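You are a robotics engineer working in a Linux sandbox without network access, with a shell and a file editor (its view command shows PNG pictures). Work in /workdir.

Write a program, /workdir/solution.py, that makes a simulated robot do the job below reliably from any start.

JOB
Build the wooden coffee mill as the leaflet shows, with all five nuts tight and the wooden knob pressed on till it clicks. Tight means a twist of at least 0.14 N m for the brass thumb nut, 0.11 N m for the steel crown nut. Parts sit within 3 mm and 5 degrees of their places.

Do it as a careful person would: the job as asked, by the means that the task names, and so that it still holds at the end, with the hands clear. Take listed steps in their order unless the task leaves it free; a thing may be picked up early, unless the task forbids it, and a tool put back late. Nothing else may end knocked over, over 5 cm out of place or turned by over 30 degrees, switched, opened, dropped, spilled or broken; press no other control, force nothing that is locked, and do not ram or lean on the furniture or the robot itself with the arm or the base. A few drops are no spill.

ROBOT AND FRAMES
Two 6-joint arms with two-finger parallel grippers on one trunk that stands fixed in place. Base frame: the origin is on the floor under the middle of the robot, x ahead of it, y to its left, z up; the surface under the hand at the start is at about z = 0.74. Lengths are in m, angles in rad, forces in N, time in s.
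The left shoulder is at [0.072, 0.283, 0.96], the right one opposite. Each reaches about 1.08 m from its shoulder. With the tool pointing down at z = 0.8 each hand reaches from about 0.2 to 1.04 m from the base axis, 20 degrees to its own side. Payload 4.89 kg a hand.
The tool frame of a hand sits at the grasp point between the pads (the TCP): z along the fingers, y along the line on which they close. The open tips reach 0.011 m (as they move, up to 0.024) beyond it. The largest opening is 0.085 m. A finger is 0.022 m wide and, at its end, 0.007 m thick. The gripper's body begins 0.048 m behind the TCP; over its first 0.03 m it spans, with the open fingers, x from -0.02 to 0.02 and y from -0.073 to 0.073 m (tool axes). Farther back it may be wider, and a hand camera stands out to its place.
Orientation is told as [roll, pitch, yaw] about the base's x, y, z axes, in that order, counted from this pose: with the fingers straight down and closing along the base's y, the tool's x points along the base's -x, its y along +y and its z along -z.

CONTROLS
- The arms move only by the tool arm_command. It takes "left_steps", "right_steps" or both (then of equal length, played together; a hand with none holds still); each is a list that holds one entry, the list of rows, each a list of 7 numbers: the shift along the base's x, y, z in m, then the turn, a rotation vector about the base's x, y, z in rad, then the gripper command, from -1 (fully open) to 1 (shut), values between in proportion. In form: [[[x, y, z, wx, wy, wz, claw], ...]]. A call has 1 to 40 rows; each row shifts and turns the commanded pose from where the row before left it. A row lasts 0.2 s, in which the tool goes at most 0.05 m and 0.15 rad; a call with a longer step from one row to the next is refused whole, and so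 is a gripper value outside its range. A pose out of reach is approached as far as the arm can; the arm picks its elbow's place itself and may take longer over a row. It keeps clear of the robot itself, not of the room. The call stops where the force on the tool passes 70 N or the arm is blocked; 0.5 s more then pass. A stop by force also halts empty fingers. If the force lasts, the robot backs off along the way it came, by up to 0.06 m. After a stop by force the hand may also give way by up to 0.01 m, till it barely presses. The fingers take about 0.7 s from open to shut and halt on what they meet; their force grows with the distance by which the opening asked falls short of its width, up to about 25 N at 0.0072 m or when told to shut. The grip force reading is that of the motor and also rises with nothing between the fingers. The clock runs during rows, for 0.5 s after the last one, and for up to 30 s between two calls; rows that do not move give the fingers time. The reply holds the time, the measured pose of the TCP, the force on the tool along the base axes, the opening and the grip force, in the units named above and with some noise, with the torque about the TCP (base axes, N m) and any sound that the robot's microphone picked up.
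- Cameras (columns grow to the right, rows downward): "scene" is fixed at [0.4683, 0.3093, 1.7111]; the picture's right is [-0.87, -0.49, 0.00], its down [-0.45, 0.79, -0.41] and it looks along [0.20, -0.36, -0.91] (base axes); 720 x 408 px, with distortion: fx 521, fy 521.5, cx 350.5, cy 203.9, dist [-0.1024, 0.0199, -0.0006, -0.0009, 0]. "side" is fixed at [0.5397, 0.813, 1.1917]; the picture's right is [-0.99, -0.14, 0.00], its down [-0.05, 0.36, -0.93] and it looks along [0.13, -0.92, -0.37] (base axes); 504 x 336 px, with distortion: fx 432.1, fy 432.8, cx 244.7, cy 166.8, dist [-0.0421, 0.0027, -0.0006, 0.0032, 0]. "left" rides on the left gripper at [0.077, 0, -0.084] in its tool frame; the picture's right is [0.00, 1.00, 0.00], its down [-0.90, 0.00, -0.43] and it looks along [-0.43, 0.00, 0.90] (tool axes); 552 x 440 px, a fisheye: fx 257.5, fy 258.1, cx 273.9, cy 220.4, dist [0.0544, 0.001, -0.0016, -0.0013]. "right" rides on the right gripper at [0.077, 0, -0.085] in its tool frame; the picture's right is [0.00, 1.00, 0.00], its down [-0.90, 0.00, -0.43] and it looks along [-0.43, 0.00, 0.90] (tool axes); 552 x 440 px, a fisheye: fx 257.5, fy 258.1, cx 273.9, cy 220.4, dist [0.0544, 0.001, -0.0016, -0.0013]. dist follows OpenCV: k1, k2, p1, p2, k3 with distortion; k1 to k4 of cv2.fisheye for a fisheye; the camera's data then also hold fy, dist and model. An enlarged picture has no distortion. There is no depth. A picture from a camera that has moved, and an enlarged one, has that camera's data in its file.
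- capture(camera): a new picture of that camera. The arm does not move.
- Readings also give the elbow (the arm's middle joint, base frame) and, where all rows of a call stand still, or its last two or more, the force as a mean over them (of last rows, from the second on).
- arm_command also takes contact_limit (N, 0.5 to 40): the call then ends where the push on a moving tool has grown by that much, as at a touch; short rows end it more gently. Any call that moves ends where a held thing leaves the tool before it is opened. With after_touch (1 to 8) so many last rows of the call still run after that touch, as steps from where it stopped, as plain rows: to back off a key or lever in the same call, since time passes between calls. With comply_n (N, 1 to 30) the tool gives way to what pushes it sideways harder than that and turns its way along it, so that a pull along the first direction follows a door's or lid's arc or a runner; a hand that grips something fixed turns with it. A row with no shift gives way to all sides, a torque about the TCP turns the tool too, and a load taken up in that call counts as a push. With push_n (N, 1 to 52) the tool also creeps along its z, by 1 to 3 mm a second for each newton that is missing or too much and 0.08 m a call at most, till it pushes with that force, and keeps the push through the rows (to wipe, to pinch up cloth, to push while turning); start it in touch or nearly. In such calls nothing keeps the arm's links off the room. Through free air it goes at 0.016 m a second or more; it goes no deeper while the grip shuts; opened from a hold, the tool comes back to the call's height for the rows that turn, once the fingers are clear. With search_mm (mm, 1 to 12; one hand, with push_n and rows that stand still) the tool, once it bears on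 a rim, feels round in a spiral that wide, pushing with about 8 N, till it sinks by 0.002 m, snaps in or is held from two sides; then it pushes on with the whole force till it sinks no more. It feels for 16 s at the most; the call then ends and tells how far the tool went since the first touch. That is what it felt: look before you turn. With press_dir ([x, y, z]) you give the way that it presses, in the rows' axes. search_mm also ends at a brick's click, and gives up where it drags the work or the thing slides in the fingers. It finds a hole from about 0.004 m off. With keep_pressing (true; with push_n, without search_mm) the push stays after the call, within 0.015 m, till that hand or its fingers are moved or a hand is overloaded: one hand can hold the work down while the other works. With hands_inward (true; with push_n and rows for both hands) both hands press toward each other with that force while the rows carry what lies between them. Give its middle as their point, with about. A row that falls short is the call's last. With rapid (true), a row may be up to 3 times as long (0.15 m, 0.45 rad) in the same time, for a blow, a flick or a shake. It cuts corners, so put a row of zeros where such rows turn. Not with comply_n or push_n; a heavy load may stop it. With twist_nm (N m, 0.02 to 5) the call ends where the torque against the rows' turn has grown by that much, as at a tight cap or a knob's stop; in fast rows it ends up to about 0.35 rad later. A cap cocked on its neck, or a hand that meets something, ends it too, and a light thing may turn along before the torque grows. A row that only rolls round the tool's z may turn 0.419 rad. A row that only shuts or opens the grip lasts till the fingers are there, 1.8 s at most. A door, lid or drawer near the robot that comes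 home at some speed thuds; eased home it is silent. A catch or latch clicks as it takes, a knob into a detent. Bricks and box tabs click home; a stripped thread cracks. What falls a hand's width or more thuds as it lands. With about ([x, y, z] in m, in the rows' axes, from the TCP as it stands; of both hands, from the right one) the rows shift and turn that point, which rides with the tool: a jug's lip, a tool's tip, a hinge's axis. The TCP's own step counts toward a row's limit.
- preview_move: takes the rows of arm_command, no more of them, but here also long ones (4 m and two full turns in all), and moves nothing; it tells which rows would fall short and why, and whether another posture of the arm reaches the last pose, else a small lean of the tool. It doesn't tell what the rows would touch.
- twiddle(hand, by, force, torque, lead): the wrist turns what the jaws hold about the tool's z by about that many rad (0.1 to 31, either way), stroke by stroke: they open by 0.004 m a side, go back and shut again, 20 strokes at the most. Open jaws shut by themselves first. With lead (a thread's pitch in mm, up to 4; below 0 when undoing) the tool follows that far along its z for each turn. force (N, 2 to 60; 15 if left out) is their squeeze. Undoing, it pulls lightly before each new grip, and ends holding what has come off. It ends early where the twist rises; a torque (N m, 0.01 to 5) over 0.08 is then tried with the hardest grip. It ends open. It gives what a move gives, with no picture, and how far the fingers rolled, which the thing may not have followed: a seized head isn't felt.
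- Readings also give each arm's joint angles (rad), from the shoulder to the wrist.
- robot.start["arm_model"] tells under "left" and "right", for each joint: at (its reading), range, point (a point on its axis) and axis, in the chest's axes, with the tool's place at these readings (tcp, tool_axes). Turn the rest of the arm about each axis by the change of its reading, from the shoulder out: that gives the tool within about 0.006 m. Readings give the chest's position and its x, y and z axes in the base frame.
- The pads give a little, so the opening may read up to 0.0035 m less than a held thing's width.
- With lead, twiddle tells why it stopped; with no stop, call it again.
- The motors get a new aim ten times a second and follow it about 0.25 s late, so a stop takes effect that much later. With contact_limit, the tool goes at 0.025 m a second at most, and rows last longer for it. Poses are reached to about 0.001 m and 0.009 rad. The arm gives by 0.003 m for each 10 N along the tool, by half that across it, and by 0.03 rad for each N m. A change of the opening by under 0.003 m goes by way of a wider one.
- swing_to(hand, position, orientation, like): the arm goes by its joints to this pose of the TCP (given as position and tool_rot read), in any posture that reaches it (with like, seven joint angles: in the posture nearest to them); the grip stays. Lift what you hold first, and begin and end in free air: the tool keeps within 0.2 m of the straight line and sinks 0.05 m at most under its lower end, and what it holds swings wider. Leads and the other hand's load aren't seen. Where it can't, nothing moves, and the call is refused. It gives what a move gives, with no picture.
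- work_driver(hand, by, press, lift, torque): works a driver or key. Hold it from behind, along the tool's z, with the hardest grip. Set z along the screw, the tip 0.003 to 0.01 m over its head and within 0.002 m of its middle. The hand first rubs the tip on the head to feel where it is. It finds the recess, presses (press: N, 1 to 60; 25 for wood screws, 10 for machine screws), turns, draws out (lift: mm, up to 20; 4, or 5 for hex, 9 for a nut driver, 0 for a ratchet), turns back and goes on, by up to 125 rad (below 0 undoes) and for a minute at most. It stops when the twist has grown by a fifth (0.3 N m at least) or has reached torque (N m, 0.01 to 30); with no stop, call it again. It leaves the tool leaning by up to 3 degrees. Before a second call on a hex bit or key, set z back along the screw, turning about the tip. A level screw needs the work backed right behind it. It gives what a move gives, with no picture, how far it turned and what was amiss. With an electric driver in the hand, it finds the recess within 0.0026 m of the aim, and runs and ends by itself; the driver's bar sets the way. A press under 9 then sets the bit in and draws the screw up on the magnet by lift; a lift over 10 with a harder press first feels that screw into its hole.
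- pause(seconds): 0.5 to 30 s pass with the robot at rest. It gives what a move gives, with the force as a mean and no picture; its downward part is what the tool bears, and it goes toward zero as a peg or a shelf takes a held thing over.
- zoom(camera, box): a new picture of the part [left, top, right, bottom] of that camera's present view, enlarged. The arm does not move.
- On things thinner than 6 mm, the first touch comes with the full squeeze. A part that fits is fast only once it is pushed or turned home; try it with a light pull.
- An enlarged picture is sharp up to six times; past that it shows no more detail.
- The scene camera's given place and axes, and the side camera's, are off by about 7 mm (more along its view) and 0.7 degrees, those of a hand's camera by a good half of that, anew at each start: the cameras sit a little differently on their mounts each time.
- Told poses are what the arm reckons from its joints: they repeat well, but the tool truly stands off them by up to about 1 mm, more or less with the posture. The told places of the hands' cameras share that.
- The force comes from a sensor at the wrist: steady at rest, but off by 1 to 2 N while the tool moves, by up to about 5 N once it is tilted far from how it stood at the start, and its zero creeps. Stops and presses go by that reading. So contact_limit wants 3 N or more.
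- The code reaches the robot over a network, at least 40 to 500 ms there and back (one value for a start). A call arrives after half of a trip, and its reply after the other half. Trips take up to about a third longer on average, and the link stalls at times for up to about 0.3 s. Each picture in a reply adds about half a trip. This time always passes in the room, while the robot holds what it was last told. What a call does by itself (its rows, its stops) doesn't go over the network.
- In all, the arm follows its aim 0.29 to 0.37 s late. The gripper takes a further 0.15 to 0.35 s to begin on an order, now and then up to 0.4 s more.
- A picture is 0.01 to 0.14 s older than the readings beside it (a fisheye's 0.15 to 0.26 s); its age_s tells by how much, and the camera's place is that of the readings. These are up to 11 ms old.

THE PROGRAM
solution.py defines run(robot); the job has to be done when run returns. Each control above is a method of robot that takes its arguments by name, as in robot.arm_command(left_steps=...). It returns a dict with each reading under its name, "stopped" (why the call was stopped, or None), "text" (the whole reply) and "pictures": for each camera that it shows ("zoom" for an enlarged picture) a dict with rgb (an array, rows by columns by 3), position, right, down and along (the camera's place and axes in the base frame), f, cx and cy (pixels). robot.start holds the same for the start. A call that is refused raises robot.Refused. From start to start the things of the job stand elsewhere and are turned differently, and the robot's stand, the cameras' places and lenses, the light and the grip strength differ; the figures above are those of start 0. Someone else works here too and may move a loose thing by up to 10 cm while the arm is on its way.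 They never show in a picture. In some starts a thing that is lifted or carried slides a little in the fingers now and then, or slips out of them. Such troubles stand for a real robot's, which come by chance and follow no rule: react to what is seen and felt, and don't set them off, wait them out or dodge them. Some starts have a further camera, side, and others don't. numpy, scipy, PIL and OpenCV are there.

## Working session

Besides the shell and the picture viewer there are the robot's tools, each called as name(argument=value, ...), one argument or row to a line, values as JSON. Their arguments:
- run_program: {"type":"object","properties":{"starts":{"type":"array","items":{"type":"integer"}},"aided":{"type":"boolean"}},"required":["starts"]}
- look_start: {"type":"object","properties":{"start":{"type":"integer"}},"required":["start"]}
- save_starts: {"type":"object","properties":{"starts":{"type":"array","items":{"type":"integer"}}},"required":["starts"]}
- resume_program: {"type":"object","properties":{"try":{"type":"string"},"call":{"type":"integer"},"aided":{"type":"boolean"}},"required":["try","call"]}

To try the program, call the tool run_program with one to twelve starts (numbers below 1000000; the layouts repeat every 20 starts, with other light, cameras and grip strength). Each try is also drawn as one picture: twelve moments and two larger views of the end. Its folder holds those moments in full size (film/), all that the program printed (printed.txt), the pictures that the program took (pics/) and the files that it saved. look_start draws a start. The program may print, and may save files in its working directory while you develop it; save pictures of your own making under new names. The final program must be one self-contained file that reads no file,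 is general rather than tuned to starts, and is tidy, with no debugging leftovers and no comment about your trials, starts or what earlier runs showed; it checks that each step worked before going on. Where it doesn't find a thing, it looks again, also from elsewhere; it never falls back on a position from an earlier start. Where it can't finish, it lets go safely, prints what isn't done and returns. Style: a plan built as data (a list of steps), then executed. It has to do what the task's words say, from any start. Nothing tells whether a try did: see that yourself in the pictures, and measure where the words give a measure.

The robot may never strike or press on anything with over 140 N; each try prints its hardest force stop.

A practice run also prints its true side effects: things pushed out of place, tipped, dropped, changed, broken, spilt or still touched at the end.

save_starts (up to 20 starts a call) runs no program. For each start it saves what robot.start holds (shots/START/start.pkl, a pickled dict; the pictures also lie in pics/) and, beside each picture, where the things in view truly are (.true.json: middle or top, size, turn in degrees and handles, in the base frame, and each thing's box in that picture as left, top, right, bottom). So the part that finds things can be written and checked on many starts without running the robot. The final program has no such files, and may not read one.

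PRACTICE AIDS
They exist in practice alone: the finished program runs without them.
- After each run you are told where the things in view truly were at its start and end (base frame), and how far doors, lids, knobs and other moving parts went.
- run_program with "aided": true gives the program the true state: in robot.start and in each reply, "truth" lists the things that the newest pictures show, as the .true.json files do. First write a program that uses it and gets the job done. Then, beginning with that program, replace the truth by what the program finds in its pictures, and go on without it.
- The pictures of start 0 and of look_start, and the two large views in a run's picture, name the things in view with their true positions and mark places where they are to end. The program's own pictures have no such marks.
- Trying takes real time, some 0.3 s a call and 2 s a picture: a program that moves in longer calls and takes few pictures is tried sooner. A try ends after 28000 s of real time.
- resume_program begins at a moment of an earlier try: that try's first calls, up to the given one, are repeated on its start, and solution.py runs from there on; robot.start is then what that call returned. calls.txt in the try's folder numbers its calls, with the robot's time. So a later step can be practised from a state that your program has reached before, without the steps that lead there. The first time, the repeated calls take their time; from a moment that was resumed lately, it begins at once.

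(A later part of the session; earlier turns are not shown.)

View /workdir/runs/032_start20/film.png

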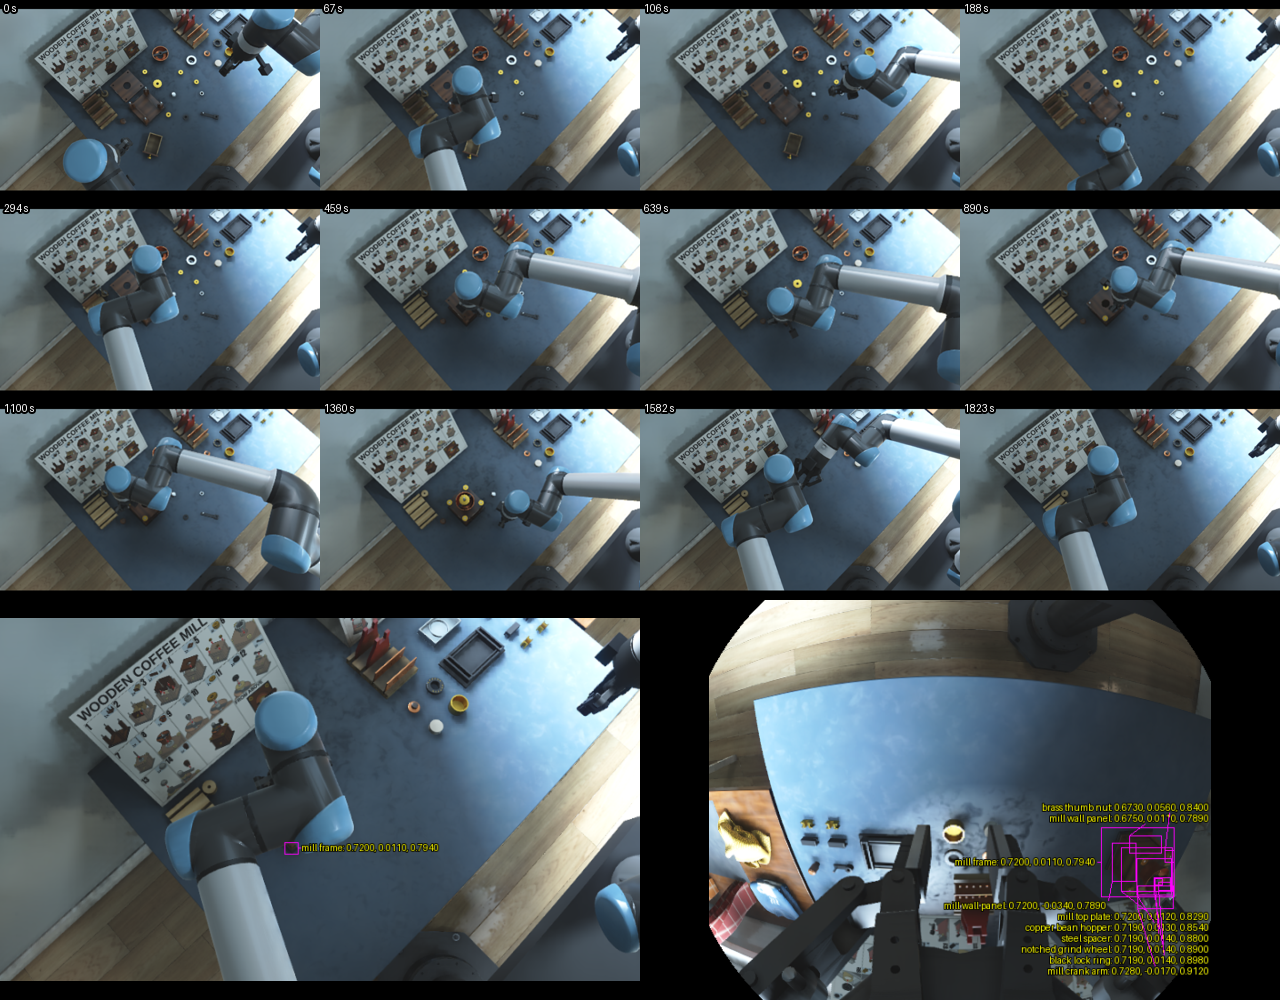

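```bash
cd /workdir; ls runs/032_start20 | grep -v '^v0' ; grep -n '===== 2[5-7]' runs/032_start20/log.txt; awk '/===== 25/,0' runs/032_start20/log.txt | grep -v ' err ' | grep -v 'cand ' | cut -c1-260 | head -150
```

```text
calls.txt
film
film.png
log.txt
mishap_0624_scene.png
mishap_0625_side.png
mishap_0661_scene.png
mishap_0662_side.png
mishap_0698_scene.png
mishap_0699_side.png
mishap_0736_scene.png
mishap_0737_side.png
pics
printed.txt
solution.py
state_0058_s4.pkl
state_0065_s5.pkl
state_0083_s6.pkl
state_0106_s7.pkl
state_0128_s8.pkl
state_0151_s9.pkl
state_0175_s10.pkl
state_0196_s11.pkl
state_0216_s12.pkl
state_0254_s13.pkl
state_0274_s14.pkl
state_0312_s15.pkl
state_0332_s16.pkl
state_0370_s17.pkl
state_0387_s18.pkl
state_0425_s19.pkl
state_0442_s20.pkl
state_0465_s21.pkl
state_0484_s22.pkl
state_0506_s23.pkl
state_0524_s24.pkl
state_0543_s25.pkl
state_0563_s26.pkl
state_0611_s27.pkl
1121:   ===== 25 put the crank on real 1684 03:19:45
1161:   ===== 26 put the crown nut on real 1734 03:20:34
1253:   ===== 27 tighten the crown nut real 1948 03:24:09
   ===== 25 put the crank on real 1684 03:19:45
   choose crank left lean 0.12 crowd 0.0 rolls -1.83 1.99 seat [0.72  0.011 0.903] [-0.   -0.12  0.99]
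#544 s25 t=1392.0 (2.9s) arm_command right  p=[0.4503, -0.4606, 1.0799] r=[0.002, 0.002, 0.002] F=[-0.6, 0.1, 0.0] T=[-0.02, -0.07, -0.02] w=0.0346 g=0.1  
#545 s25 t=1398.4 (3.3s) arm_command left  p=[0.435, -0.2584, 0.8494] r=[0.0, -0.004, -2.053] F=[-0.3, -0.3, 0.0] T=[0.04, -0.05, 0.0] w=0.0201 g=0.0  
   locate crank v546 score 0.76 at [ 0.4695 -0.188 ] yaw 32.5 moved [-1.   1.5] 0.3
   choose crank left lean 0.12 crowd 0.0 rolls -1.82 1.99 seat [0.72  0.011 0.903] [-0.   -0.12  0.99]
#547 s25 t=1401.2 (1.2s) arm_command left  p=[0.435, -0.2584, 0.8494] r=[0.0, -0.004, -2.053] F=[-0.11, -0.41, -0.05] T=[0.04, -0.02, -0.01] w=0.0319 g=0.0  
#548 s25 t=1404.1 (1.8s) arm_command left  p=[0.4711, -0.1858, 0.8085] r=[0.0, -0.122, -2.567] F=[-0.2, -0.2, 0.6] T=[0.03, -0.04, -0.02] w=0.0319 g=0.0  
#549 s25 t=1406.0 (1.2s) arm_command left  p=[0.4716, -0.1865, 0.8086] r=[0.0, -0.122, -2.578] F=[-0.1, -0.4, 0.2] T=[0.06, -0.01, -0.02] w=0.0319 g=0.1  
#550 s25 t=1409.0 (1.8s) arm_command left {'contact_limit': 4} p=[0.4718, -0.1862, 0.7672] r=[-0.002, -0.122, -2.576] F=[-0.5, -0.7, 0.5] T=[0.1, -0.07, -0.02] w=0.0319 g=0.0  
#551 s25 t=1410.9 (1.3s) arm_command left  p=[0.4718, -0.1862, 0.7674] r=[-0.002, -0.122, -2.576] F=[-0.41, -0.5, 0.68] T=[0.08, -0.03, -0.01] w=0.0201 g=26.5  
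   track v552 0.77 [-0.1 -1.7 -0.2]
#553 s25 t=1413.6 (2.3s) arm_command left  p=[0.4717, -0.1864, 0.7924] r=[-0.002, -0.122, -2.576] F=[-0.1, -0.1, -1.3] T=[-0.01, 0.0, -0.02] w=0.0201 g=26.4  
#554 s25 t=1422.3 (9.0s) arm_command left  p=[0.7176, 0.1046, 0.9653] r=[0.003, -0.005, 1.567] F=[-0.1, -0.5, -0.8] T=[0.09, -0.02, 0.0] w=0.0201 g=26.3  
   locate mill v555 score 0.43 at [0.7199 0.0111] yaw 90.7 moved [0.3 0. ] 0.0
   locate spindle's square v556 score 0.41 at [0.7204 0.0111] yaw -87.4 moved [0.5 0.1] 2.6
   track v557 0.80 [ 0.  -0.6  1.7]
#558 s25 t=1427.2 (3.3s) arm_command left  p=[0.72, 0.0095, 0.9652] r=[0.002, -0.121, 1.62] F=[0.2, -0.2, -0.9] T=[0.04, 0.04, 0.01] w=0.0201 g=26.9  
#559 s25 t=1428.6 (1.4s) arm_command left  p=[0.7198, 0.0081, 0.9553] r=[0.002, -0.121, 1.62] F=[0.4, -0.1, -0.9] T=[0.02, 0.07, 0.02] w=0.0201 g=26.6  
#560 s25 t=1430.5 (1.7s) arm_command left  p=[0.7203, 0.0081, 0.9553] r=[0.002, -0.122, 1.618] F=[0.0, -0.1, -1.3] T=[0.03, 0.01, -0.01] w=0.0201 g=26.6  
#561 s25 t=1434.5 (4.7s) arm_command left {'contact_limit': 4} p=[0.7202, 0.0086, 0.93] r=[0.002, -0.122, 1.618] F=[0.0, -0.6, 0.3] T=[0.08, -0.01, 0.01] w=0.0201 g=26.8 STOP stopped in row 15 (left hand): touch 
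   LOWER crank True off [-0.4  0.4 -0.4]
#562 s25 t=1436.3 (4.5s) arm_command left  p=[0.7202, 0.0086, 0.9299] r=[0.002, -0.122, 1.618] F=[-0.1, -0.56, -0.06] T=[0.04, 0.01, 0.01] w=0.0285 g=0.1  
#563 s25 t=1438.4 (1.1s) arm_command left  p=[0.7205, 0.0082, 0.96] r=[0.002, -0.122, 1.618] F=[-0.3, -0.3, -0.5] T=[0.04, -0.04, 0.0] w=0.0285 g=0.0  
   ===== 26 put the crown nut on real 1734 03:20:34
   choose crown nut right lean 0.00 crowd 0.6 rolls 0.53 0.13 seat [0.72  0.011 0.921] [0. 0. 1.]
#564 s26 t=1443.4 (2.7s) arm_command left  p=[0.4503, 0.4594, 1.0802] r=[-0.002, -0.003, 0.0] F=[0.3, -0.4, -0.3] T=[0.07, 0.02, -0.01] w=0.0285 g=0.1  
#565 s26 t=1448.7 (2.9s) arm_command right  p=[0.7533, -0.1425, 0.7976] r=[0.0, -0.002, -0.256] F=[-0.6, -0.2, 0.1] T=[0.02, -0.06, -0.01] w=0.0346 g=0.0  
   locate crown nut v566 score 0.68 at [ 0.6779 -0.1219] yaw 0.0 moved [-1.1  1.1] 0.0
   choose crown nut right lean 0.00 crowd 0.6 rolls 0.53 0.13 seat [0.72  0.011 0.921] [0. 0. 1.]
#567 s26 t=1450.6 (0.9s) arm_command right  p=[0.7532, -0.1425, 0.7977] r=[0.0, -0.002, -0.256] F=[-0.81, -0.21, 0.08] T=[0.04, -0.12, -0.02] w=0.0346 g=0.1  
#568 s26 t=1455.7 (2.8s) arm_command right  p=[0.679, -0.1224, 0.8079] r=[0.001, 0.007, 0.787] F=[-0.5, 0.5, 0.5] T=[-0.07, -0.06, 0.0] w=0.0346 g=0.1  
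#569 s26 t=1457.3 (0.9s) arm_command right  p=[0.6782, -0.1228, 0.8077] r=[0.002, 0.005, 0.787] F=[-0.8, 0.4, -0.3] T=[-0.06, -0.11, 0.01] w=0.0346 g=0.0  
#570 s26 t=1459.2 (1.1s) arm_command right  p=[0.6774, -0.1221, 0.8079] r=[0.002, 0.006, 0.785] F=[-0.2, 0.2, 0.1] T=[-0.01, -0.03, -0.05] w=0.0346 g=0.0  
#571 s26 t=1462.3 (1.7s) arm_command right {'contact_limit': 4} p=[0.6781, -0.1218, 0.7655] r=[0.002, 0.006, 0.785] F=[-0.8, 0.0, -0.3] T=[0.04, -0.11, -0.01] w=0.0346 g=0.0  
#572 s26 t=1464.1 (1.4s) arm_command right  p=[0.6781, -0.1219, 0.7655] r=[0.002, 0.006, 0.785] F=[-0.54, 0.1, -0.06] T=[-0.02, -0.04, 0.01] w=0.0236 g=26.4  
   track v573 0.60 [ 0.   2.5 -0.1]
#574 s26 t=1466.9 (2.0s) arm_command right  p=[0.6774, -0.1221, 0.7908] r=[0.002, 0.007, 0.785] F=[-0.4, -0.3, -0.9] T=[0.01, -0.05, -0.05] w=0.0236 g=27.0  
#575 s26 t=1471.2 (3.6s) arm_command right  p=[0.7847, 0.0508, 0.9702] r=[-0.002, -0.002, 0.538] F=[-0.3, -0.4, -0.3] T=[0.05, -0.05, -0.04] w=0.0236 g=27.7  
   locate mill v576 score 0.40 at [0.7199 0.0114] yaw 90.7 moved [-0.1  0.3] -0.0
   locate spindle's thread v577 score 0.50 at [0.7203 0.0109] yaw 30.7 moved [ 0.4 -0.5] 0.0
   track v578 0.65 [ 0.   2.6 -0.4]
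   PRINT SLIDE crown nut 578 [ 0.2 -0.   2.6  0.  -0.4  0. ]
#579 s26 t=1475.7 (2.6s) arm_command right  p=[0.7203, 0.0104, 0.9607] r=[0.003, 0.015, 0.538] F=[-1.0, -0.2, -0.1] T=[0.05, -0.15, -0.03] w=0.0236 g=26.9  
#580 s26 t=1477.1 (1.2s) arm_command right  p=[0.7205, 0.0103, 0.9509] r=[0.003, 0.015, 0.538] F=[-0.2, -0.1, 0.1] T=[0.04, -0.04, -0.02] w=0.0236 g=26.5  
#581 s26 t=1479.0 (1.5s) arm_command right  p=[0.7206, 0.0103, 0.9506] r=[0.003, 0.015, 0.538] F=[0.1, -0.1, -0.2] T=[0.03, 0.05, -0.02] w=0.0236 g=26.8  
#582 s26 t=1480.8 (3.4s) arm_command right  p=[0.721, 0.0112, 0.951] r=[0.004, 0.016, 0.534] F=[-0.5, 0.0, -0.4] T=[-0.01, -0.08, -0.03] w=0.0236 g=26.8  
#583 s26 t=1482.8 (4.1s) arm_command right  p=[0.7201, 0.0104, 0.9514] r=[0.004, 0.016, 0.534] F=[-0.4, 0.6, -0.2] T=[-0.08, -0.06, -0.03] w=0.0236 g=26.6  
#584 s26 t=1484.8 (2.8s) arm_command right  p=[0.7207, 0.011, 0.9511] r=[0.004, 0.017, 0.534] F=[-0.3, 0.3, 0.0] T=[-0.04, -0.02, -0.01] w=0.0236 g=27.5  
#585 s26 t=1486.8 (4.3s) arm_command right {'contact_limit': 4} p=[0.7206, 0.0112, 0.9464] r=[0.004, 0.017, 0.534] F=[0.3, -0.5, 0.4] T=[0.06, 0.05, -0.02] w=0.0236 g=26.5 STOP stopped in row 6 (right hand): touch 
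#586 s26 t=1488.5 (5.5s) arm_command right {'contact_limit': 6} p=[0.7205, 0.0112, 0.9464] r=[0.004, 0.017, 0.534] F=[-0.4, -0.7, -0.1] T=[0.1, -0.1, -0.01] w=0.0236 g=26.9 STOP stopped in row 4 (right hand): touch 
   LOWER crown nut False off [0.  0.2 2.5]
#587 s26 t=1490.4 (5.2s) arm_command right  p=[0.7206, 0.0112, 0.9582] r=[0.004, 0.017, 0.534] F=[-0.3, 0.0, -2.2] T=[0.0, -0.08, -0.04] w=0.0236 g=27.2  
#588 s26 t=1493.1 (8.5s) arm_command right  p=[0.7843, 0.0498, 0.9704] r=[-0.009, 0.004, 0.535] F=[-1.3, -1.9, -0.1] T=[-0.15, 0.03, 0.03] w=0.022 g=26.9  
   locate mill v589 score 0.30 at [0.7198 0.0111] yaw 90.5 moved [-0.  -0.3] -0.2
   locate spindle's thread v590 score 0.05 at [0.716  0.0139] yaw 30.5 moved [-4.2  3.3] 0.0
   track v591 0.52 [-0.  -1.3  0. ]
#592 s26 t=1497.6 (10.3s) arm_command right  p=[0.7164, 0.0135, 0.961] r=[0.004, 0.003, 0.536] F=[1.5, -0.5, -1.6] T=[-0.04, -0.14, -0.02] w=0.0224 g=26.9  
#593 s26 t=1499.1 (5.3s) arm_command right  p=[0.7169, 0.0136, 0.9512] r=[-0.002, 0.009, 0.536] F=[1.1, -0.5, -0.8] T=[-0.03, -0.23, -0.02] w=0.0224 g=26.5  
#594 s26 t=1501.0 (6.2s) arm_command right  p=[0.7159, 0.0139, 0.9508] r=[-0.005, 0.005, 0.534] F=[1.9, -0.4, -2.1] T=[-0.06, -0.25, -0.02] w=0.0224 g=26.4  
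#595 s26 t=1503.0 (6.0s) arm_command right {'contact_limit': 4} p=[0.7164, 0.0139, 0.9471] r=[-0.007, 0.003, 0.534] F=[1.7, 0.0, -2.1] T=[-0.14, -0.06, -0.02] w=0.0224 g=26.3 STOP stopped in row 6 (right hand): touch 
#596 s26 t=1504.7 (5.3s) arm_command right {'contact_limit': 6} p=[0.7167, 0.0141, 0.9471] r=[-0.007, 0.007, 0.534] F=[1.2, -0.5, -1.6] T=[-0.05, 0.03, -0.02] w=0.0224 g=26.8 STOP stopped in row 4 (right hand): touch 
#597 s26 t=1522.4 (60.6s) arm_command right {'push_n': 6, 'search_mm': 3, 'press_dir': [0.0, 0.0, -1.0]} p=[0.7153, 0.0152, 0.9465] r=[-0.018, 0.01, 0.538] F=[1.32, -1.47, 3.84] T=[-0.39, -0.21, -0.03] w=0.022 g=26.7  the right tool went since the first touch:
   LOWER crown nut False off [-0.5  0.9  2.6]
#598 s26 t=1524.2 (6.1s) arm_command right  p=[0.7133, 0.0174, 0.9552] r=[-0.002, 0.014, 0.529] F=[-0.2, 0.5, -0.9] T=[-0.06, -0.01, -0.03] w=0.022 g=27.4  
#599 s26 t=1526.8 (3.0s) arm_command right  p=[0.7812, 0.0534, 0.9695] r=[0.004, -0.002, 0.536] F=[-0.2, 0.4, -0.6] T=[-0.06, -0.02, -0.02] w=0.022 g=26.6  
   locate mill v600 score 0.40 at [0.72   0.0114] yaw 90.6 moved [0.2 0.4] 0.1
   locate spindle's thread v601 score 0.49 at [0.7195 0.0104] yaw 30.6 moved [ 3.3 -3.8] 0.0
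   track v602 0.61 [0.  0.2 0.4]
#603 s26 t=1531.4 (2.7s) arm_command right  p=[0.72, 0.0105, 0.9604] r=[0.0, 0.009, 0.534] F=[-0.2, 0.0, -0.2] T=[0.0, -0.05, -0.03] w=0.022 g=26.7  
#604 s26 t=1532.9 (1.5s) arm_command right  p=[0.7204, 0.0108, 0.9506] r=[0.002, 0.009, 0.534] F=[0.1, 0.5, 0.1] T=[-0.07, 0.03, 0.0] w=0.022 g=26.3  
#605 s26 t=1534.8 (4.0s) arm_command right  p=[0.72, 0.0106, 0.9505] r=[0.002, 0.009, 0.537] F=[-0.5, 0.2, -0.7] T=[-0.04, -0.06, 0.0] w=0.022 g=27.0  
#606 s26 t=1536.7 (3.1s) arm_command right  p=[0.7201, 0.0105, 0.9503] r=[0.0, 0.007, 0.537] F=[-0.4, 0.3, -1.2] T=[-0.03, -0.04, -0.02] w=0.022 g=26.6  
#607 s26 t=1538.6 (4.6s) arm_command right  p=[0.719, 0.0098, 0.95] r=[0.002, 0.007, 0.536] F=[-0.1, 0.5, -0.6] T=[-0.07, -0.02, -0.02] w=0.022 g=26.9  
#608 s26 t=1540.5 (6.3s) arm_command right  p=[0.7191, 0.0103, 0.9501] r=[0.002, 0.007, 0.532] F=[-0.4, -0.2, -0.5] T=[0.04, -0.03, -0.02] w=0.022 g=26.3  
#609 s26 t=1542.3 (5.9s) arm_command right {'contact_limit': 4} p=[0.7191, 0.0107, 0.946] r=[0.002, 0.007, 0.532] F=[-0.2, 0.0, 0.2] T=[-0.01, 0.01, -0.01] w=0.022 g=27.3 STOP stopped in row 4 (right hand): touch 
   LOWER crown nut True off [-0.4  0.3  2.1]
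#610 s26 t=1544.4 (3.3s) arm_command right  p=[0.7195, 0.0103, 0.9461] r=[0.002, 0.007, 0.532] F=[-0.15, 0.26, -0.02] T=[-0.05, 0.0, 0.0] w=0.0323 g=0.0  
#611 s26 t=1546.5 (1.2s) arm_command right  p=[0.7195, 0.0105, 0.9761] r=[0.002, 0.007, 0.532] F=[-0.5, 0.7, -0.6] T=[-0.1, -0.06, -0.04] w=0.0323 g=0.0  
   ===== 27 tighten the crown nut real 1948 03:24:09
#612 s27 t=1551.5 (2.8s) arm_command right  p=[0.4505, -0.4602, 1.0797] r=[0.002, 0.004, 0.005] F=[-0.1, 0.0, -0.5] T=[0.0, 0.02, -0.02] w=0.0323 g=0.1  
#613 s27 t=1553.2 (0.9s) arm_command left  p=[0.4504, 0.4592, 1.0802] r=[-0.002, -0.002, 0.0] F=[-0.56, -0.32, 0.17] T=[0.03, -0.06, 0.0] w=0.0357 g=0.1  
#614 s27 t=1558.5 (2.8s) arm_command left  p=[0.7921, -0.0178, 0.9723] r=[0.0, -0.002, -0.382] F=[-0.6, -0.4, 0.3] T=[0.06, -0.09, -0.01] w=0.0357 g=0.0  
   locate mill v615 score 0.42 at [0.7194 0.0112] yaw 90.7 moved [-0.6 -0.2] 0.1
   locate crown nut on the spindle v616 score 0.45 at [0.7186 0.0104] yaw 30.7 moved [-0.3  0.1] 0.0
#617 s27 t=1562.6 (1.5s) arm_command left  p=[0.7184, 0.0097, 0.9643] r=[0.0, -0.002, -0.382] F=[-0.6, -0.3, 0.3] T=[0.04, -0.08, -0.01] w=0.0357 g=0.0  
#618 s27 t=1564.0 (0.8s) arm_command left  p=[0.7186, 0.0095, 0.9613] r=[0.0, -0.002, -0.382] F=[-0.5, 0.0, 0.3] T=[0.0, -0.07, 0.0] w=0.0357 g=0.1  
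#619 s27 t=1566.0 (1.0s) arm_command left  p=[0.7181, 0.0101, 0.9612] r=[0.0, -0.002, -0.382] F=[-0.5, -0.2, -0.1] T=[0.02, -0.07, -0.01] w=0.0357 g=0.1  
#620 s27 t=1568.2 (1.3s) arm_command left {'contact_limit': 4} p=[0.718, 0.0103, 0.9412] r=[0.0, -0.002, -0.382] F=[-0.5, -0.6, 0.1] T=[0.08, -0.07, 0.0] w=0.0357 g=0.1  
#621 s27 t=1570.3 (1.2s) arm_command right  p=[0.4506, -0.4602, 1.0799] r=[0.0, 0.004, 0.005] F=[-0.11, -0.01, -0.14] T=[0.0, 0.0, 0.01] w=0.0243 g=0.1  
#622 s27 t=1575.4 (2.9s) arm_command right  p=[0.7293, -0.1786, 0.9971] r=[-0.002, -0.958, 1.618] F=[-1.8, -0.1, -0.9] T=[0.11, -0.12, -0.2] w=0.0243 g=0.0  
#623 s27 t=1577.8 (1.3s) arm_command right  p=[0.7259, -0.1048, 0.9461] r=[-0.002, -0.958, 1.618] F=[-1.4, -0.3, -0.5] T=[0.08, -0.09, -0.12] w=0.0243 g=0.1  
#624 s27 t=1581.2 (5.4s) arm_command right {'contact_limit': 4} p=[0.7242, -0.0688, 0.9205] r=[-0.004, -0.958, 1.618] F=[-1.1, -0.9, -0.1] T=[0.14, -0.12, -0.2] w=0.0243 g=0.4 STOP stopped in row 12 (right hand): touch 
   PRINT tighten the crown nut: the fingers did not get round the crank
#627 s27 t=1584.2 (5.9s) arm_command right  p=[0.7242, -0.0692, 0.9206] r=[-0.004, -0.958, 1.618] F=[-1.63, -0.04, -0.21] T=[0.04, -0.14, -0.25] w=0.0323 g=0.0  
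#628 s27 t=1586.2 (4.5s) arm_command right  p=[0.7253, -0.0929, 0.938] r=[-0.004, -0.958, 1.618] F=[-2.0, 0.4, -0.7] T=[0.06, -0.14, -0.25] w=0.0323 g=0.0  
#629 s27 t=1588.3 (1.3s) arm_command right  p=[0.7287, -0.1828, 1.0015] r=[-0.004, -0.958, 1.618] F=[-1.9, 0.0, -0.6] T=[0.08, -0.11, -0.23] w=0.0323 g=0.0  
#630 s27 t=1593.5 (3.0s) arm_command right  p=[0.4498, -0.4605, 1.0795] r=[-0.004, -0.002, 0.002] F=[-0.5, 0.6, -0.2] T=[-0.08, -0.08, 0.01] w=0.0323 g=0.0  
#631 s27 t=1595.2 (1.0s) arm_command left  p=[0.7181, 0.0101, 0.9411] r=[0.0, -0.002, -0.382] F=[-0.88, -0.3, 0.06] T=[0.06, -0.1, -0.01] w=0.0437 g=0.0  
#632 s27 t=1597.2 (1.3s) arm_command left  p=[0.7182, 0.01, 0.9709] r=[0.0, -0.002, -0.382] F=[-0.6, -0.3, 0.0] T=[0.05, -0.1, -0.02] w=0.0437 g=0.0  
#633 s27 t=1602.1 (4.8s) arm_command left  p=[0.4489, 0.4585, 1.08] r=[-0.002, 0.0, -0.004] F=[-0.5, -0.6, -0.1] T=[0.08, -0.09, 0.0] w=0.0437 g=0.1  
#634 s27 t=1604.8 (1.7s) arm_command left  p=[0.4269, 0.1916, 1.0804] r=[0.0, 0.0, -0.004] F=[-0.5, -0.1, -0.2] T=[0.01, -0.07, 0.0] w=0.0437 g=0.1  
#636 s27 t=1608.2 (2.6s) arm_command left  p=[0.6566, 0.1924, 1.0798] r=[0.0, 0.002, -0.004] F=[-0.7, -0.3, 0.2] T=[0.04, -0.11, 0.0] w=0.0437 g=0.1  
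#638 s27 t=1611.4 (2.7s) arm_command left  p=[0.7768, 0.192, 1.1022] r=[0.0, -0.249, 0.002] F=[-0.3, -0.1, -0.5] T=[0.02, -0.09, -0.01] w=0.0437 g=0.1  
#640 s27 t=1615.8 (4.3s) arm_command left  p=[0.4496, 0.4597, 1.0801] r=[0.0, 0.001, -0.002] F=[-0.7, -0.5, 0.2] T=[0.07, -0.1, 0.0] w=0.0437 g=0.1  
#641 s27 t=1619.3 (3.6s) arm_command right  p=[0.4257, -0.1091, 1.0846] r=[-0.004, 0.0, 0.002] F=[0.1, -0.5, 0.0] T=[0.05, 0.0, -0.02] w=0.0323 g=0.0  
#643 s27 t=1622.6 (2.6s) arm_command right  p=[0.6566, -0.1092, 1.0851] r=[-0.002, 0.0, 0.002] F=[-0.6, 0.5, -0.8] T=[-0.11, -0.1, 0.01] w=0.0323 g=0.0  
#645 s27 t=1625.8 (2.3s) arm_command right  p=[0.7746, -0.1092, 1.1069] r=[0.0, -0.251, 0.001] F=[-0.8, -0.2, -0.1] T=[0.03, -0.14, -0.01] w=0.0323 g=0.1  
#647 s27 t=1629.2 (3.0s) arm_command right  p=[0.7746, -0.4096, 1.1066] r=[0.0, -0.253, 0.001] F=[-0.1, 0.1, -0.1] T=[-0.02, -0.04, -0.05] w=0.0323 g=0.0  
#649 s27 t=1632.2 (2.9s) arm_command right  p=[0.6565, -0.4094, 1.0854] r=[0.0, 0.003, 0.002] F=[-0.4, 0.0, -0.1] T=[0.01, -0.07, -0.01] w=0.0323 g=0.1  
#651 s27 t=1635.5 (3.1s) arm_command right  p=[0.4263, -0.4092, 1.0852] r=[0.0, 0.002, 0.002] F=[0.2, 0.2, -0.1] T=[-0.03, 0.02, -0.02] w=0.0323 g=0.1  
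#653 s27 t=1644.1 (7.3s) arm_command right  p=[0.4512, -0.4605, 1.0802] r=[0.0, 0.003, 0.002] F=[0.0, -0.9, -0.3] T=[0.11, -0.01, 0.0] w=0.0323 g=0.1  
#654 s27 t=1645.8 (1.6s) arm_command left  p=[0.4495, 0.46, 1.0801] r=[0.0, 0.001, -0.002] F=[-0.49, -0.44, 0.16] T=[0.06, -0.06, 0.0] w=0.0357 g=0.0  
#655 s27 t=1651.2 (5.2s) arm_command left  p=[0.7896, -0.0344, 0.9721] r=[0.002, -0.002, -0.401] F=[-0.6, -0.5, 0.0] T=[0.07, -0.08, 0.0] w=0.0357 g=0.0  
   locate mill v656 score 0.27 at [0.7195 0.001 ] yaw 90.8 moved [0.6 5.2] 0.8
   locate crown nut on the spindle v657 score 0.19 at [0.7151 0.0023] yaw 30.8 moved [-3.9  2.3] 0.0
#658 s27 t=1655.0 (3.1s) arm_command left  p=[0.7143, 0.0026, 0.9638] r=[0.002, -0.002, -0.401] F=[-0.5, -0.5, 0.3] T=[0.06, -0.07, 0.01] w=0.0357 g=0.0  
#659 s27 t=1656.5 (1.5s) arm_command left  p=[0.7141, 0.0023, 0.9609] r=[0.002, -0.002, -0.401] F=[-0.7, -0.3, 0.1] T=[0.04, -0.09, 0.0] w=0.0357 g=0.1  
#660 s27 t=1658.5 (2.0s) arm_command left  p=[0.7151, 0.0026, 0.9608] r=[0.002, -0.002, -0.401] F=[-0.5, -0.5, -0.3] T=[0.07, -0.09, -0.01] w=0.0357 g=0.1  
#661 s27 t=1659.9 (4.6s) arm_command left {'contact_limit': 4} p=[0.7149, 0.0026, 0.9585] r=[0.004, -0.002, -0.401] F=[-0.7, -0.6, 1.6] T=[0.12, -0.1, 0.0] w=0.0357 g=0.7 STOP stopped in row 3 (left hand): touch 
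   PRINT tighten the crown nut: the fingers came down on something
#664 s27 t=1662.8 (8.7s) arm_command left  p=[0.7149, 0.0026, 0.9586] r=[0.004, -0.002, -0.401] F=[-0.72, -0.4, 0.19] T=[0.03, -0.12, 0.01] w=0.0437 g=0.1  
#665 s27 t=1664.9 (2.1s) arm_command left  p=[0.7149, 0.0026, 0.9884] r=[0.004, -0.002, -0.401] F=[-0.4, -0.1, 0.0] T=[0.03, -0.06, -0.01] w=0.0437 g=0.1  
#666 s27 t=1669.7 (4.8s) arm_command left  p=[0.4494, 0.46, 1.0801] r=[-0.005, 0.0, -0.002] F=[-0.5, -0.5, 0.0] T=[0.08, -0.08, -0.01] w=0.0437 g=0.0  
#667 s27 t=1671.8 (2.1s) arm_command left  p=[0.4274, 0.3507, 1.0805] r=[-0.003, 0.0, -0.002] F=[-0.5, -0.4, 0.2] T=[0.06, -0.08, -0.02] w=0.0437 g=0.0  
#669 s27 t=1675.1 (2.8s) arm_command left  p=[0.6576, 0.351, 1.0801] r=[-0.003, 0.002, -0.002] F=[-0.3, -0.4, 0.0] T=[0.05, -0.05, 0.0] w=0.0437 g=0.1  
#671 s27 t=1678.2 (2.5s) arm_command left  p=[0.7773, 0.3516, 1.1025] r=[-0.002, -0.249, -0.001] F=[-0.1, -0.3, -0.6] T=[0.05, -0.05, 0.02] w=0.0437 g=0.1  
#673 s27 t=1682.5 (2.9s) arm_command left  p=[0.4497, 0.4596, 1.0803] r=[-0.005, 0.005, -0.005] F=[-0.8, -0.6, 0.4] T=[0.08, -0.12, 0.01] w=0.0437 g=0.1  
#674 s27 t=1686.8 (4.3s) arm_command right  p=[0.4253, 0.0508, 1.0855] r=[0.0, 0.003, 0.002] F=[-0.2, -0.3, -0.9] T=[0.04, -0.04, -0.01] w=0.0323 g=0.1  
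#676 s27 t=1690.0 (2.9s) arm_command right  p=[0.6559, 0.0503, 1.0854] r=[0.002, 0.003, 0.002] F=[-0.7, -0.6, -0.3] T=[0.08, -0.09, -0.01] w=0.0323 g=0.1  
#678 s27 t=1693.2 (2.1s) arm_command right  p=[0.774, 0.0506, 1.1068] r=[0.002, -0.248, 0.002] F=[-0.4, -0.1, -0.2] T=[0.0, -0.08, -0.05] w=0.0323 g=0.1  
#680 s27 t=1696.7 (3.0s) arm_command right  p=[0.7738, -0.2501, 1.1073] r=[0.002, -0.248, 0.002] F=[0.0, 0.3, -0.1] T=[-0.03, -0.02, -0.04] w=0.0323 g=0.1  
#682 s27 t=1699.7 (2.0s) arm_command right  p=[0.6553, -0.2478, 1.0859] r=[0.0, 0.003, 0.004] F=[0.0, 0.1, -0.2] T=[-0.01, 0.01, -0.03] w=0.0323 g=0.0  
#684 s27 t=1703.1 (1.9s) arm_command right  p=[0.426, -0.2478, 1.0852] r=[0.0, 0.002, 0.002] F=[0.1, 0.1, -1.0] T=[0.0, 0.01, -0.02] w=0.0323 g=0.0  
#686 s27 t=1712.3 (5.5s) arm_command right  p=[0.4496, -0.4593, 1.0803] r=[-0.002, 0.003, 0.004] F=[0.0, 0.6, -0.4] T=[-0.09, 0.01, -0.01] w=0.0323 g=0.0  
#687 s27 t=1714.1 (1.4s) arm_command left  p=[0.4497, 0.4597, 1.0803] r=[-0.005, 0.004, -0.003] F=[-0.83, -0.47, 0.07] T=[0.08, -0.13, -0.01] w=0.0357 g=0.1  
#688 s27 t=1719.4 (3.6s) arm_command left  p=[0.7932, -0.0176, 0.9721] r=[-0.003, 0.003, -0.386] F=[-0.8, -0.8, 0.1] T=[0.1, -0.12, 0.0] w=0.0357 g=0.1  
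   locate mill v689 score 0.43 at [0.7197 0.0118] yaw 90.9 moved [-0.8  0.9] 0.9
   locate crown nut on the spindle v690 score 0.49 at [0.7197 0.0134] yaw 30.9 moved [0.5 2.5] 0.0
#691 s27 t=1723.4 (2.1s) arm_command left  p=[0.7201, 0.0137, 0.9641] r=[-0.005, 0.0, -0.386] F=[-0.9, -0.5, 0.0] T=[0.06, -0.12, 0.0] w=0.0357 g=0.1  
#692 s27 t=1724.8 (1.0s) arm_command left  p=[0.7203, 0.0141, 0.9609] r=[-0.005, 0.0, -0.386] F=[-0.7, -0.2, 0.3] T=[0.03, -0.1, 0.0] w=0.0357 g=0.1  
#693 s27 t=1726.7 (1.2s) arm_command left  p=[0.7198, 0.0135, 0.961] r=[-0.005, 0.0, -0.386] F=[-0.4, -0.6, 0.2] T=[0.09, -0.07, 0.0] w=0.0357 g=0.0  
#694 s27 t=1728.9 (1.5s) arm_command left {'contact_limit': 4} p=[0.7198, 0.0132, 0.9412] r=[-0.005, 0.0, -0.386] F=[-0.6, -0.4, 0.2] T=[0.06, -0.08, 0.0] w=0.0357 g=0.0  
#695 s27 t=1730.6 (1.1s) arm_command right  p=[0.4496, -0.4593, 1.0803] r=[-0.002, 0.003, 0.004] F=[-0.4, -0.34, -0.7] T=[0.04, -0.05, -0.05] w=0.0236 g=0.2  
#696 s27 t=1735.6 (3.9s) arm_command right  p=[0.7299, -0.1766, 0.9974] r=[0.0, -0.957, 1.618] F=[-1.5, 0.3, -1.7] T=[0.2, -0.07, -0.16] w=0.0236 g=0.1  
#697 s27 t=1737.9 (1.4s) arm_command right  p=[0.726, -0.1024, 0.9459] r=[0.0, -0.957, 1.618] F=[-0.8, -0.7, -1.3] T=[0.22, -0.05, -0.11] w=0.0236 g=0.1  
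#698 s27 t=1740.7 (4.1s) arm_command right {'contact_limit': 4} p=[0.7256, -0.0763, 0.9267] r=[-0.003, -0.958, 1.62] F=[-1.0, -1.4, -0.8] T=[0.27, -0.06, -0.17] w=0.0236 g=0.9 STOP stopped in row 9 (right hand): touch 
   PRINT tighten the crown nut: the fingers did not get round the crank
#701 s27 t=1743.6 (7.1s) arm_command right  p=[0.7248, -0.0757, 0.9259] r=[-0.002, -0.957, 1.618] F=[-1.23, -0.55, -1.04] T=[0.19, -0.1, -0.2] w=0.0315 g=0.1  
#702 s27 t=1745.7 (1.7s) arm_command right  p=[0.726, -0.1006, 0.9436] r=[-0.002, -0.957, 1.62] F=[-1.3, 0.0, -1.2] T=[0.15, -0.08, -0.16] w=0.0315 g=0.2  
```

```bash
cd /workdir; cat dev/sh.py; python3 dev/sh.py 032 4 400 566 573 576 577 578 589 590 591 600 601 602 615 616 656 657 689; awk '/===== 27/,0' runs/032_start20/log.txt | grep 'cand mill'; grep '#597' runs/032_start20/log.txt
```

```text
exec(open('/workdir/dev/tools.py').read())
run=sys.argv[1]; cols=int(sys.argv[2]); size=int(sys.argv[3]); ns=[int(a) for a in sys.argv[4:]]
vs=[lv(p) for p in sorted(glob.glob(f'/workdir/runs/{run}*/v*.pkl')) if not ns or int(os.path.basename(p)[1:-4]) in ns]
def g(v):
    im=v.rgb[::-1,::-1].astype(float); im=255*(im/max(120,np.percentile(im,99.5)))**0.8
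    return cv2.resize(np.clip(im,0,255).astype(np.uint8),(size,size),interpolation=cv2.INTER_AREA)
sheet('/workdir/my/m.png',[g(v) for v in vs],cols,[f"{v.n} {v.d['tag']}" for v in vs])
   cand mill 0.53(0.719,-0.004,0) 0.42(0.816,0.081,0) 0.40(0.717,0.042,5)
   cand mill 0.70(0.720,0.011,0) 0.38(0.720,0.080,89) 0.34(0.672,0.012,89)
   cand mill 0.53(0.719,-0.004,0) 0.41(0.718,0.043,3) 0.40(0.815,0.080,0)
#597 s26 t=1522.4 (60.6s) arm_command right {'push_n': 6, 'search_mm': 3, 'press_dir': [0.0, 0.0, -1.0]} p=[0.7153, 0.0152, 0.9465] r=[-0.018, 0.01, 0.538] F=[1.32, -1.47, 3.84] T=[-0.39, -0.21, -0.03] w=0.022 g=26.7  the right tool went since the first touch: [-0.0009, 0.0015, -0.0008]
```

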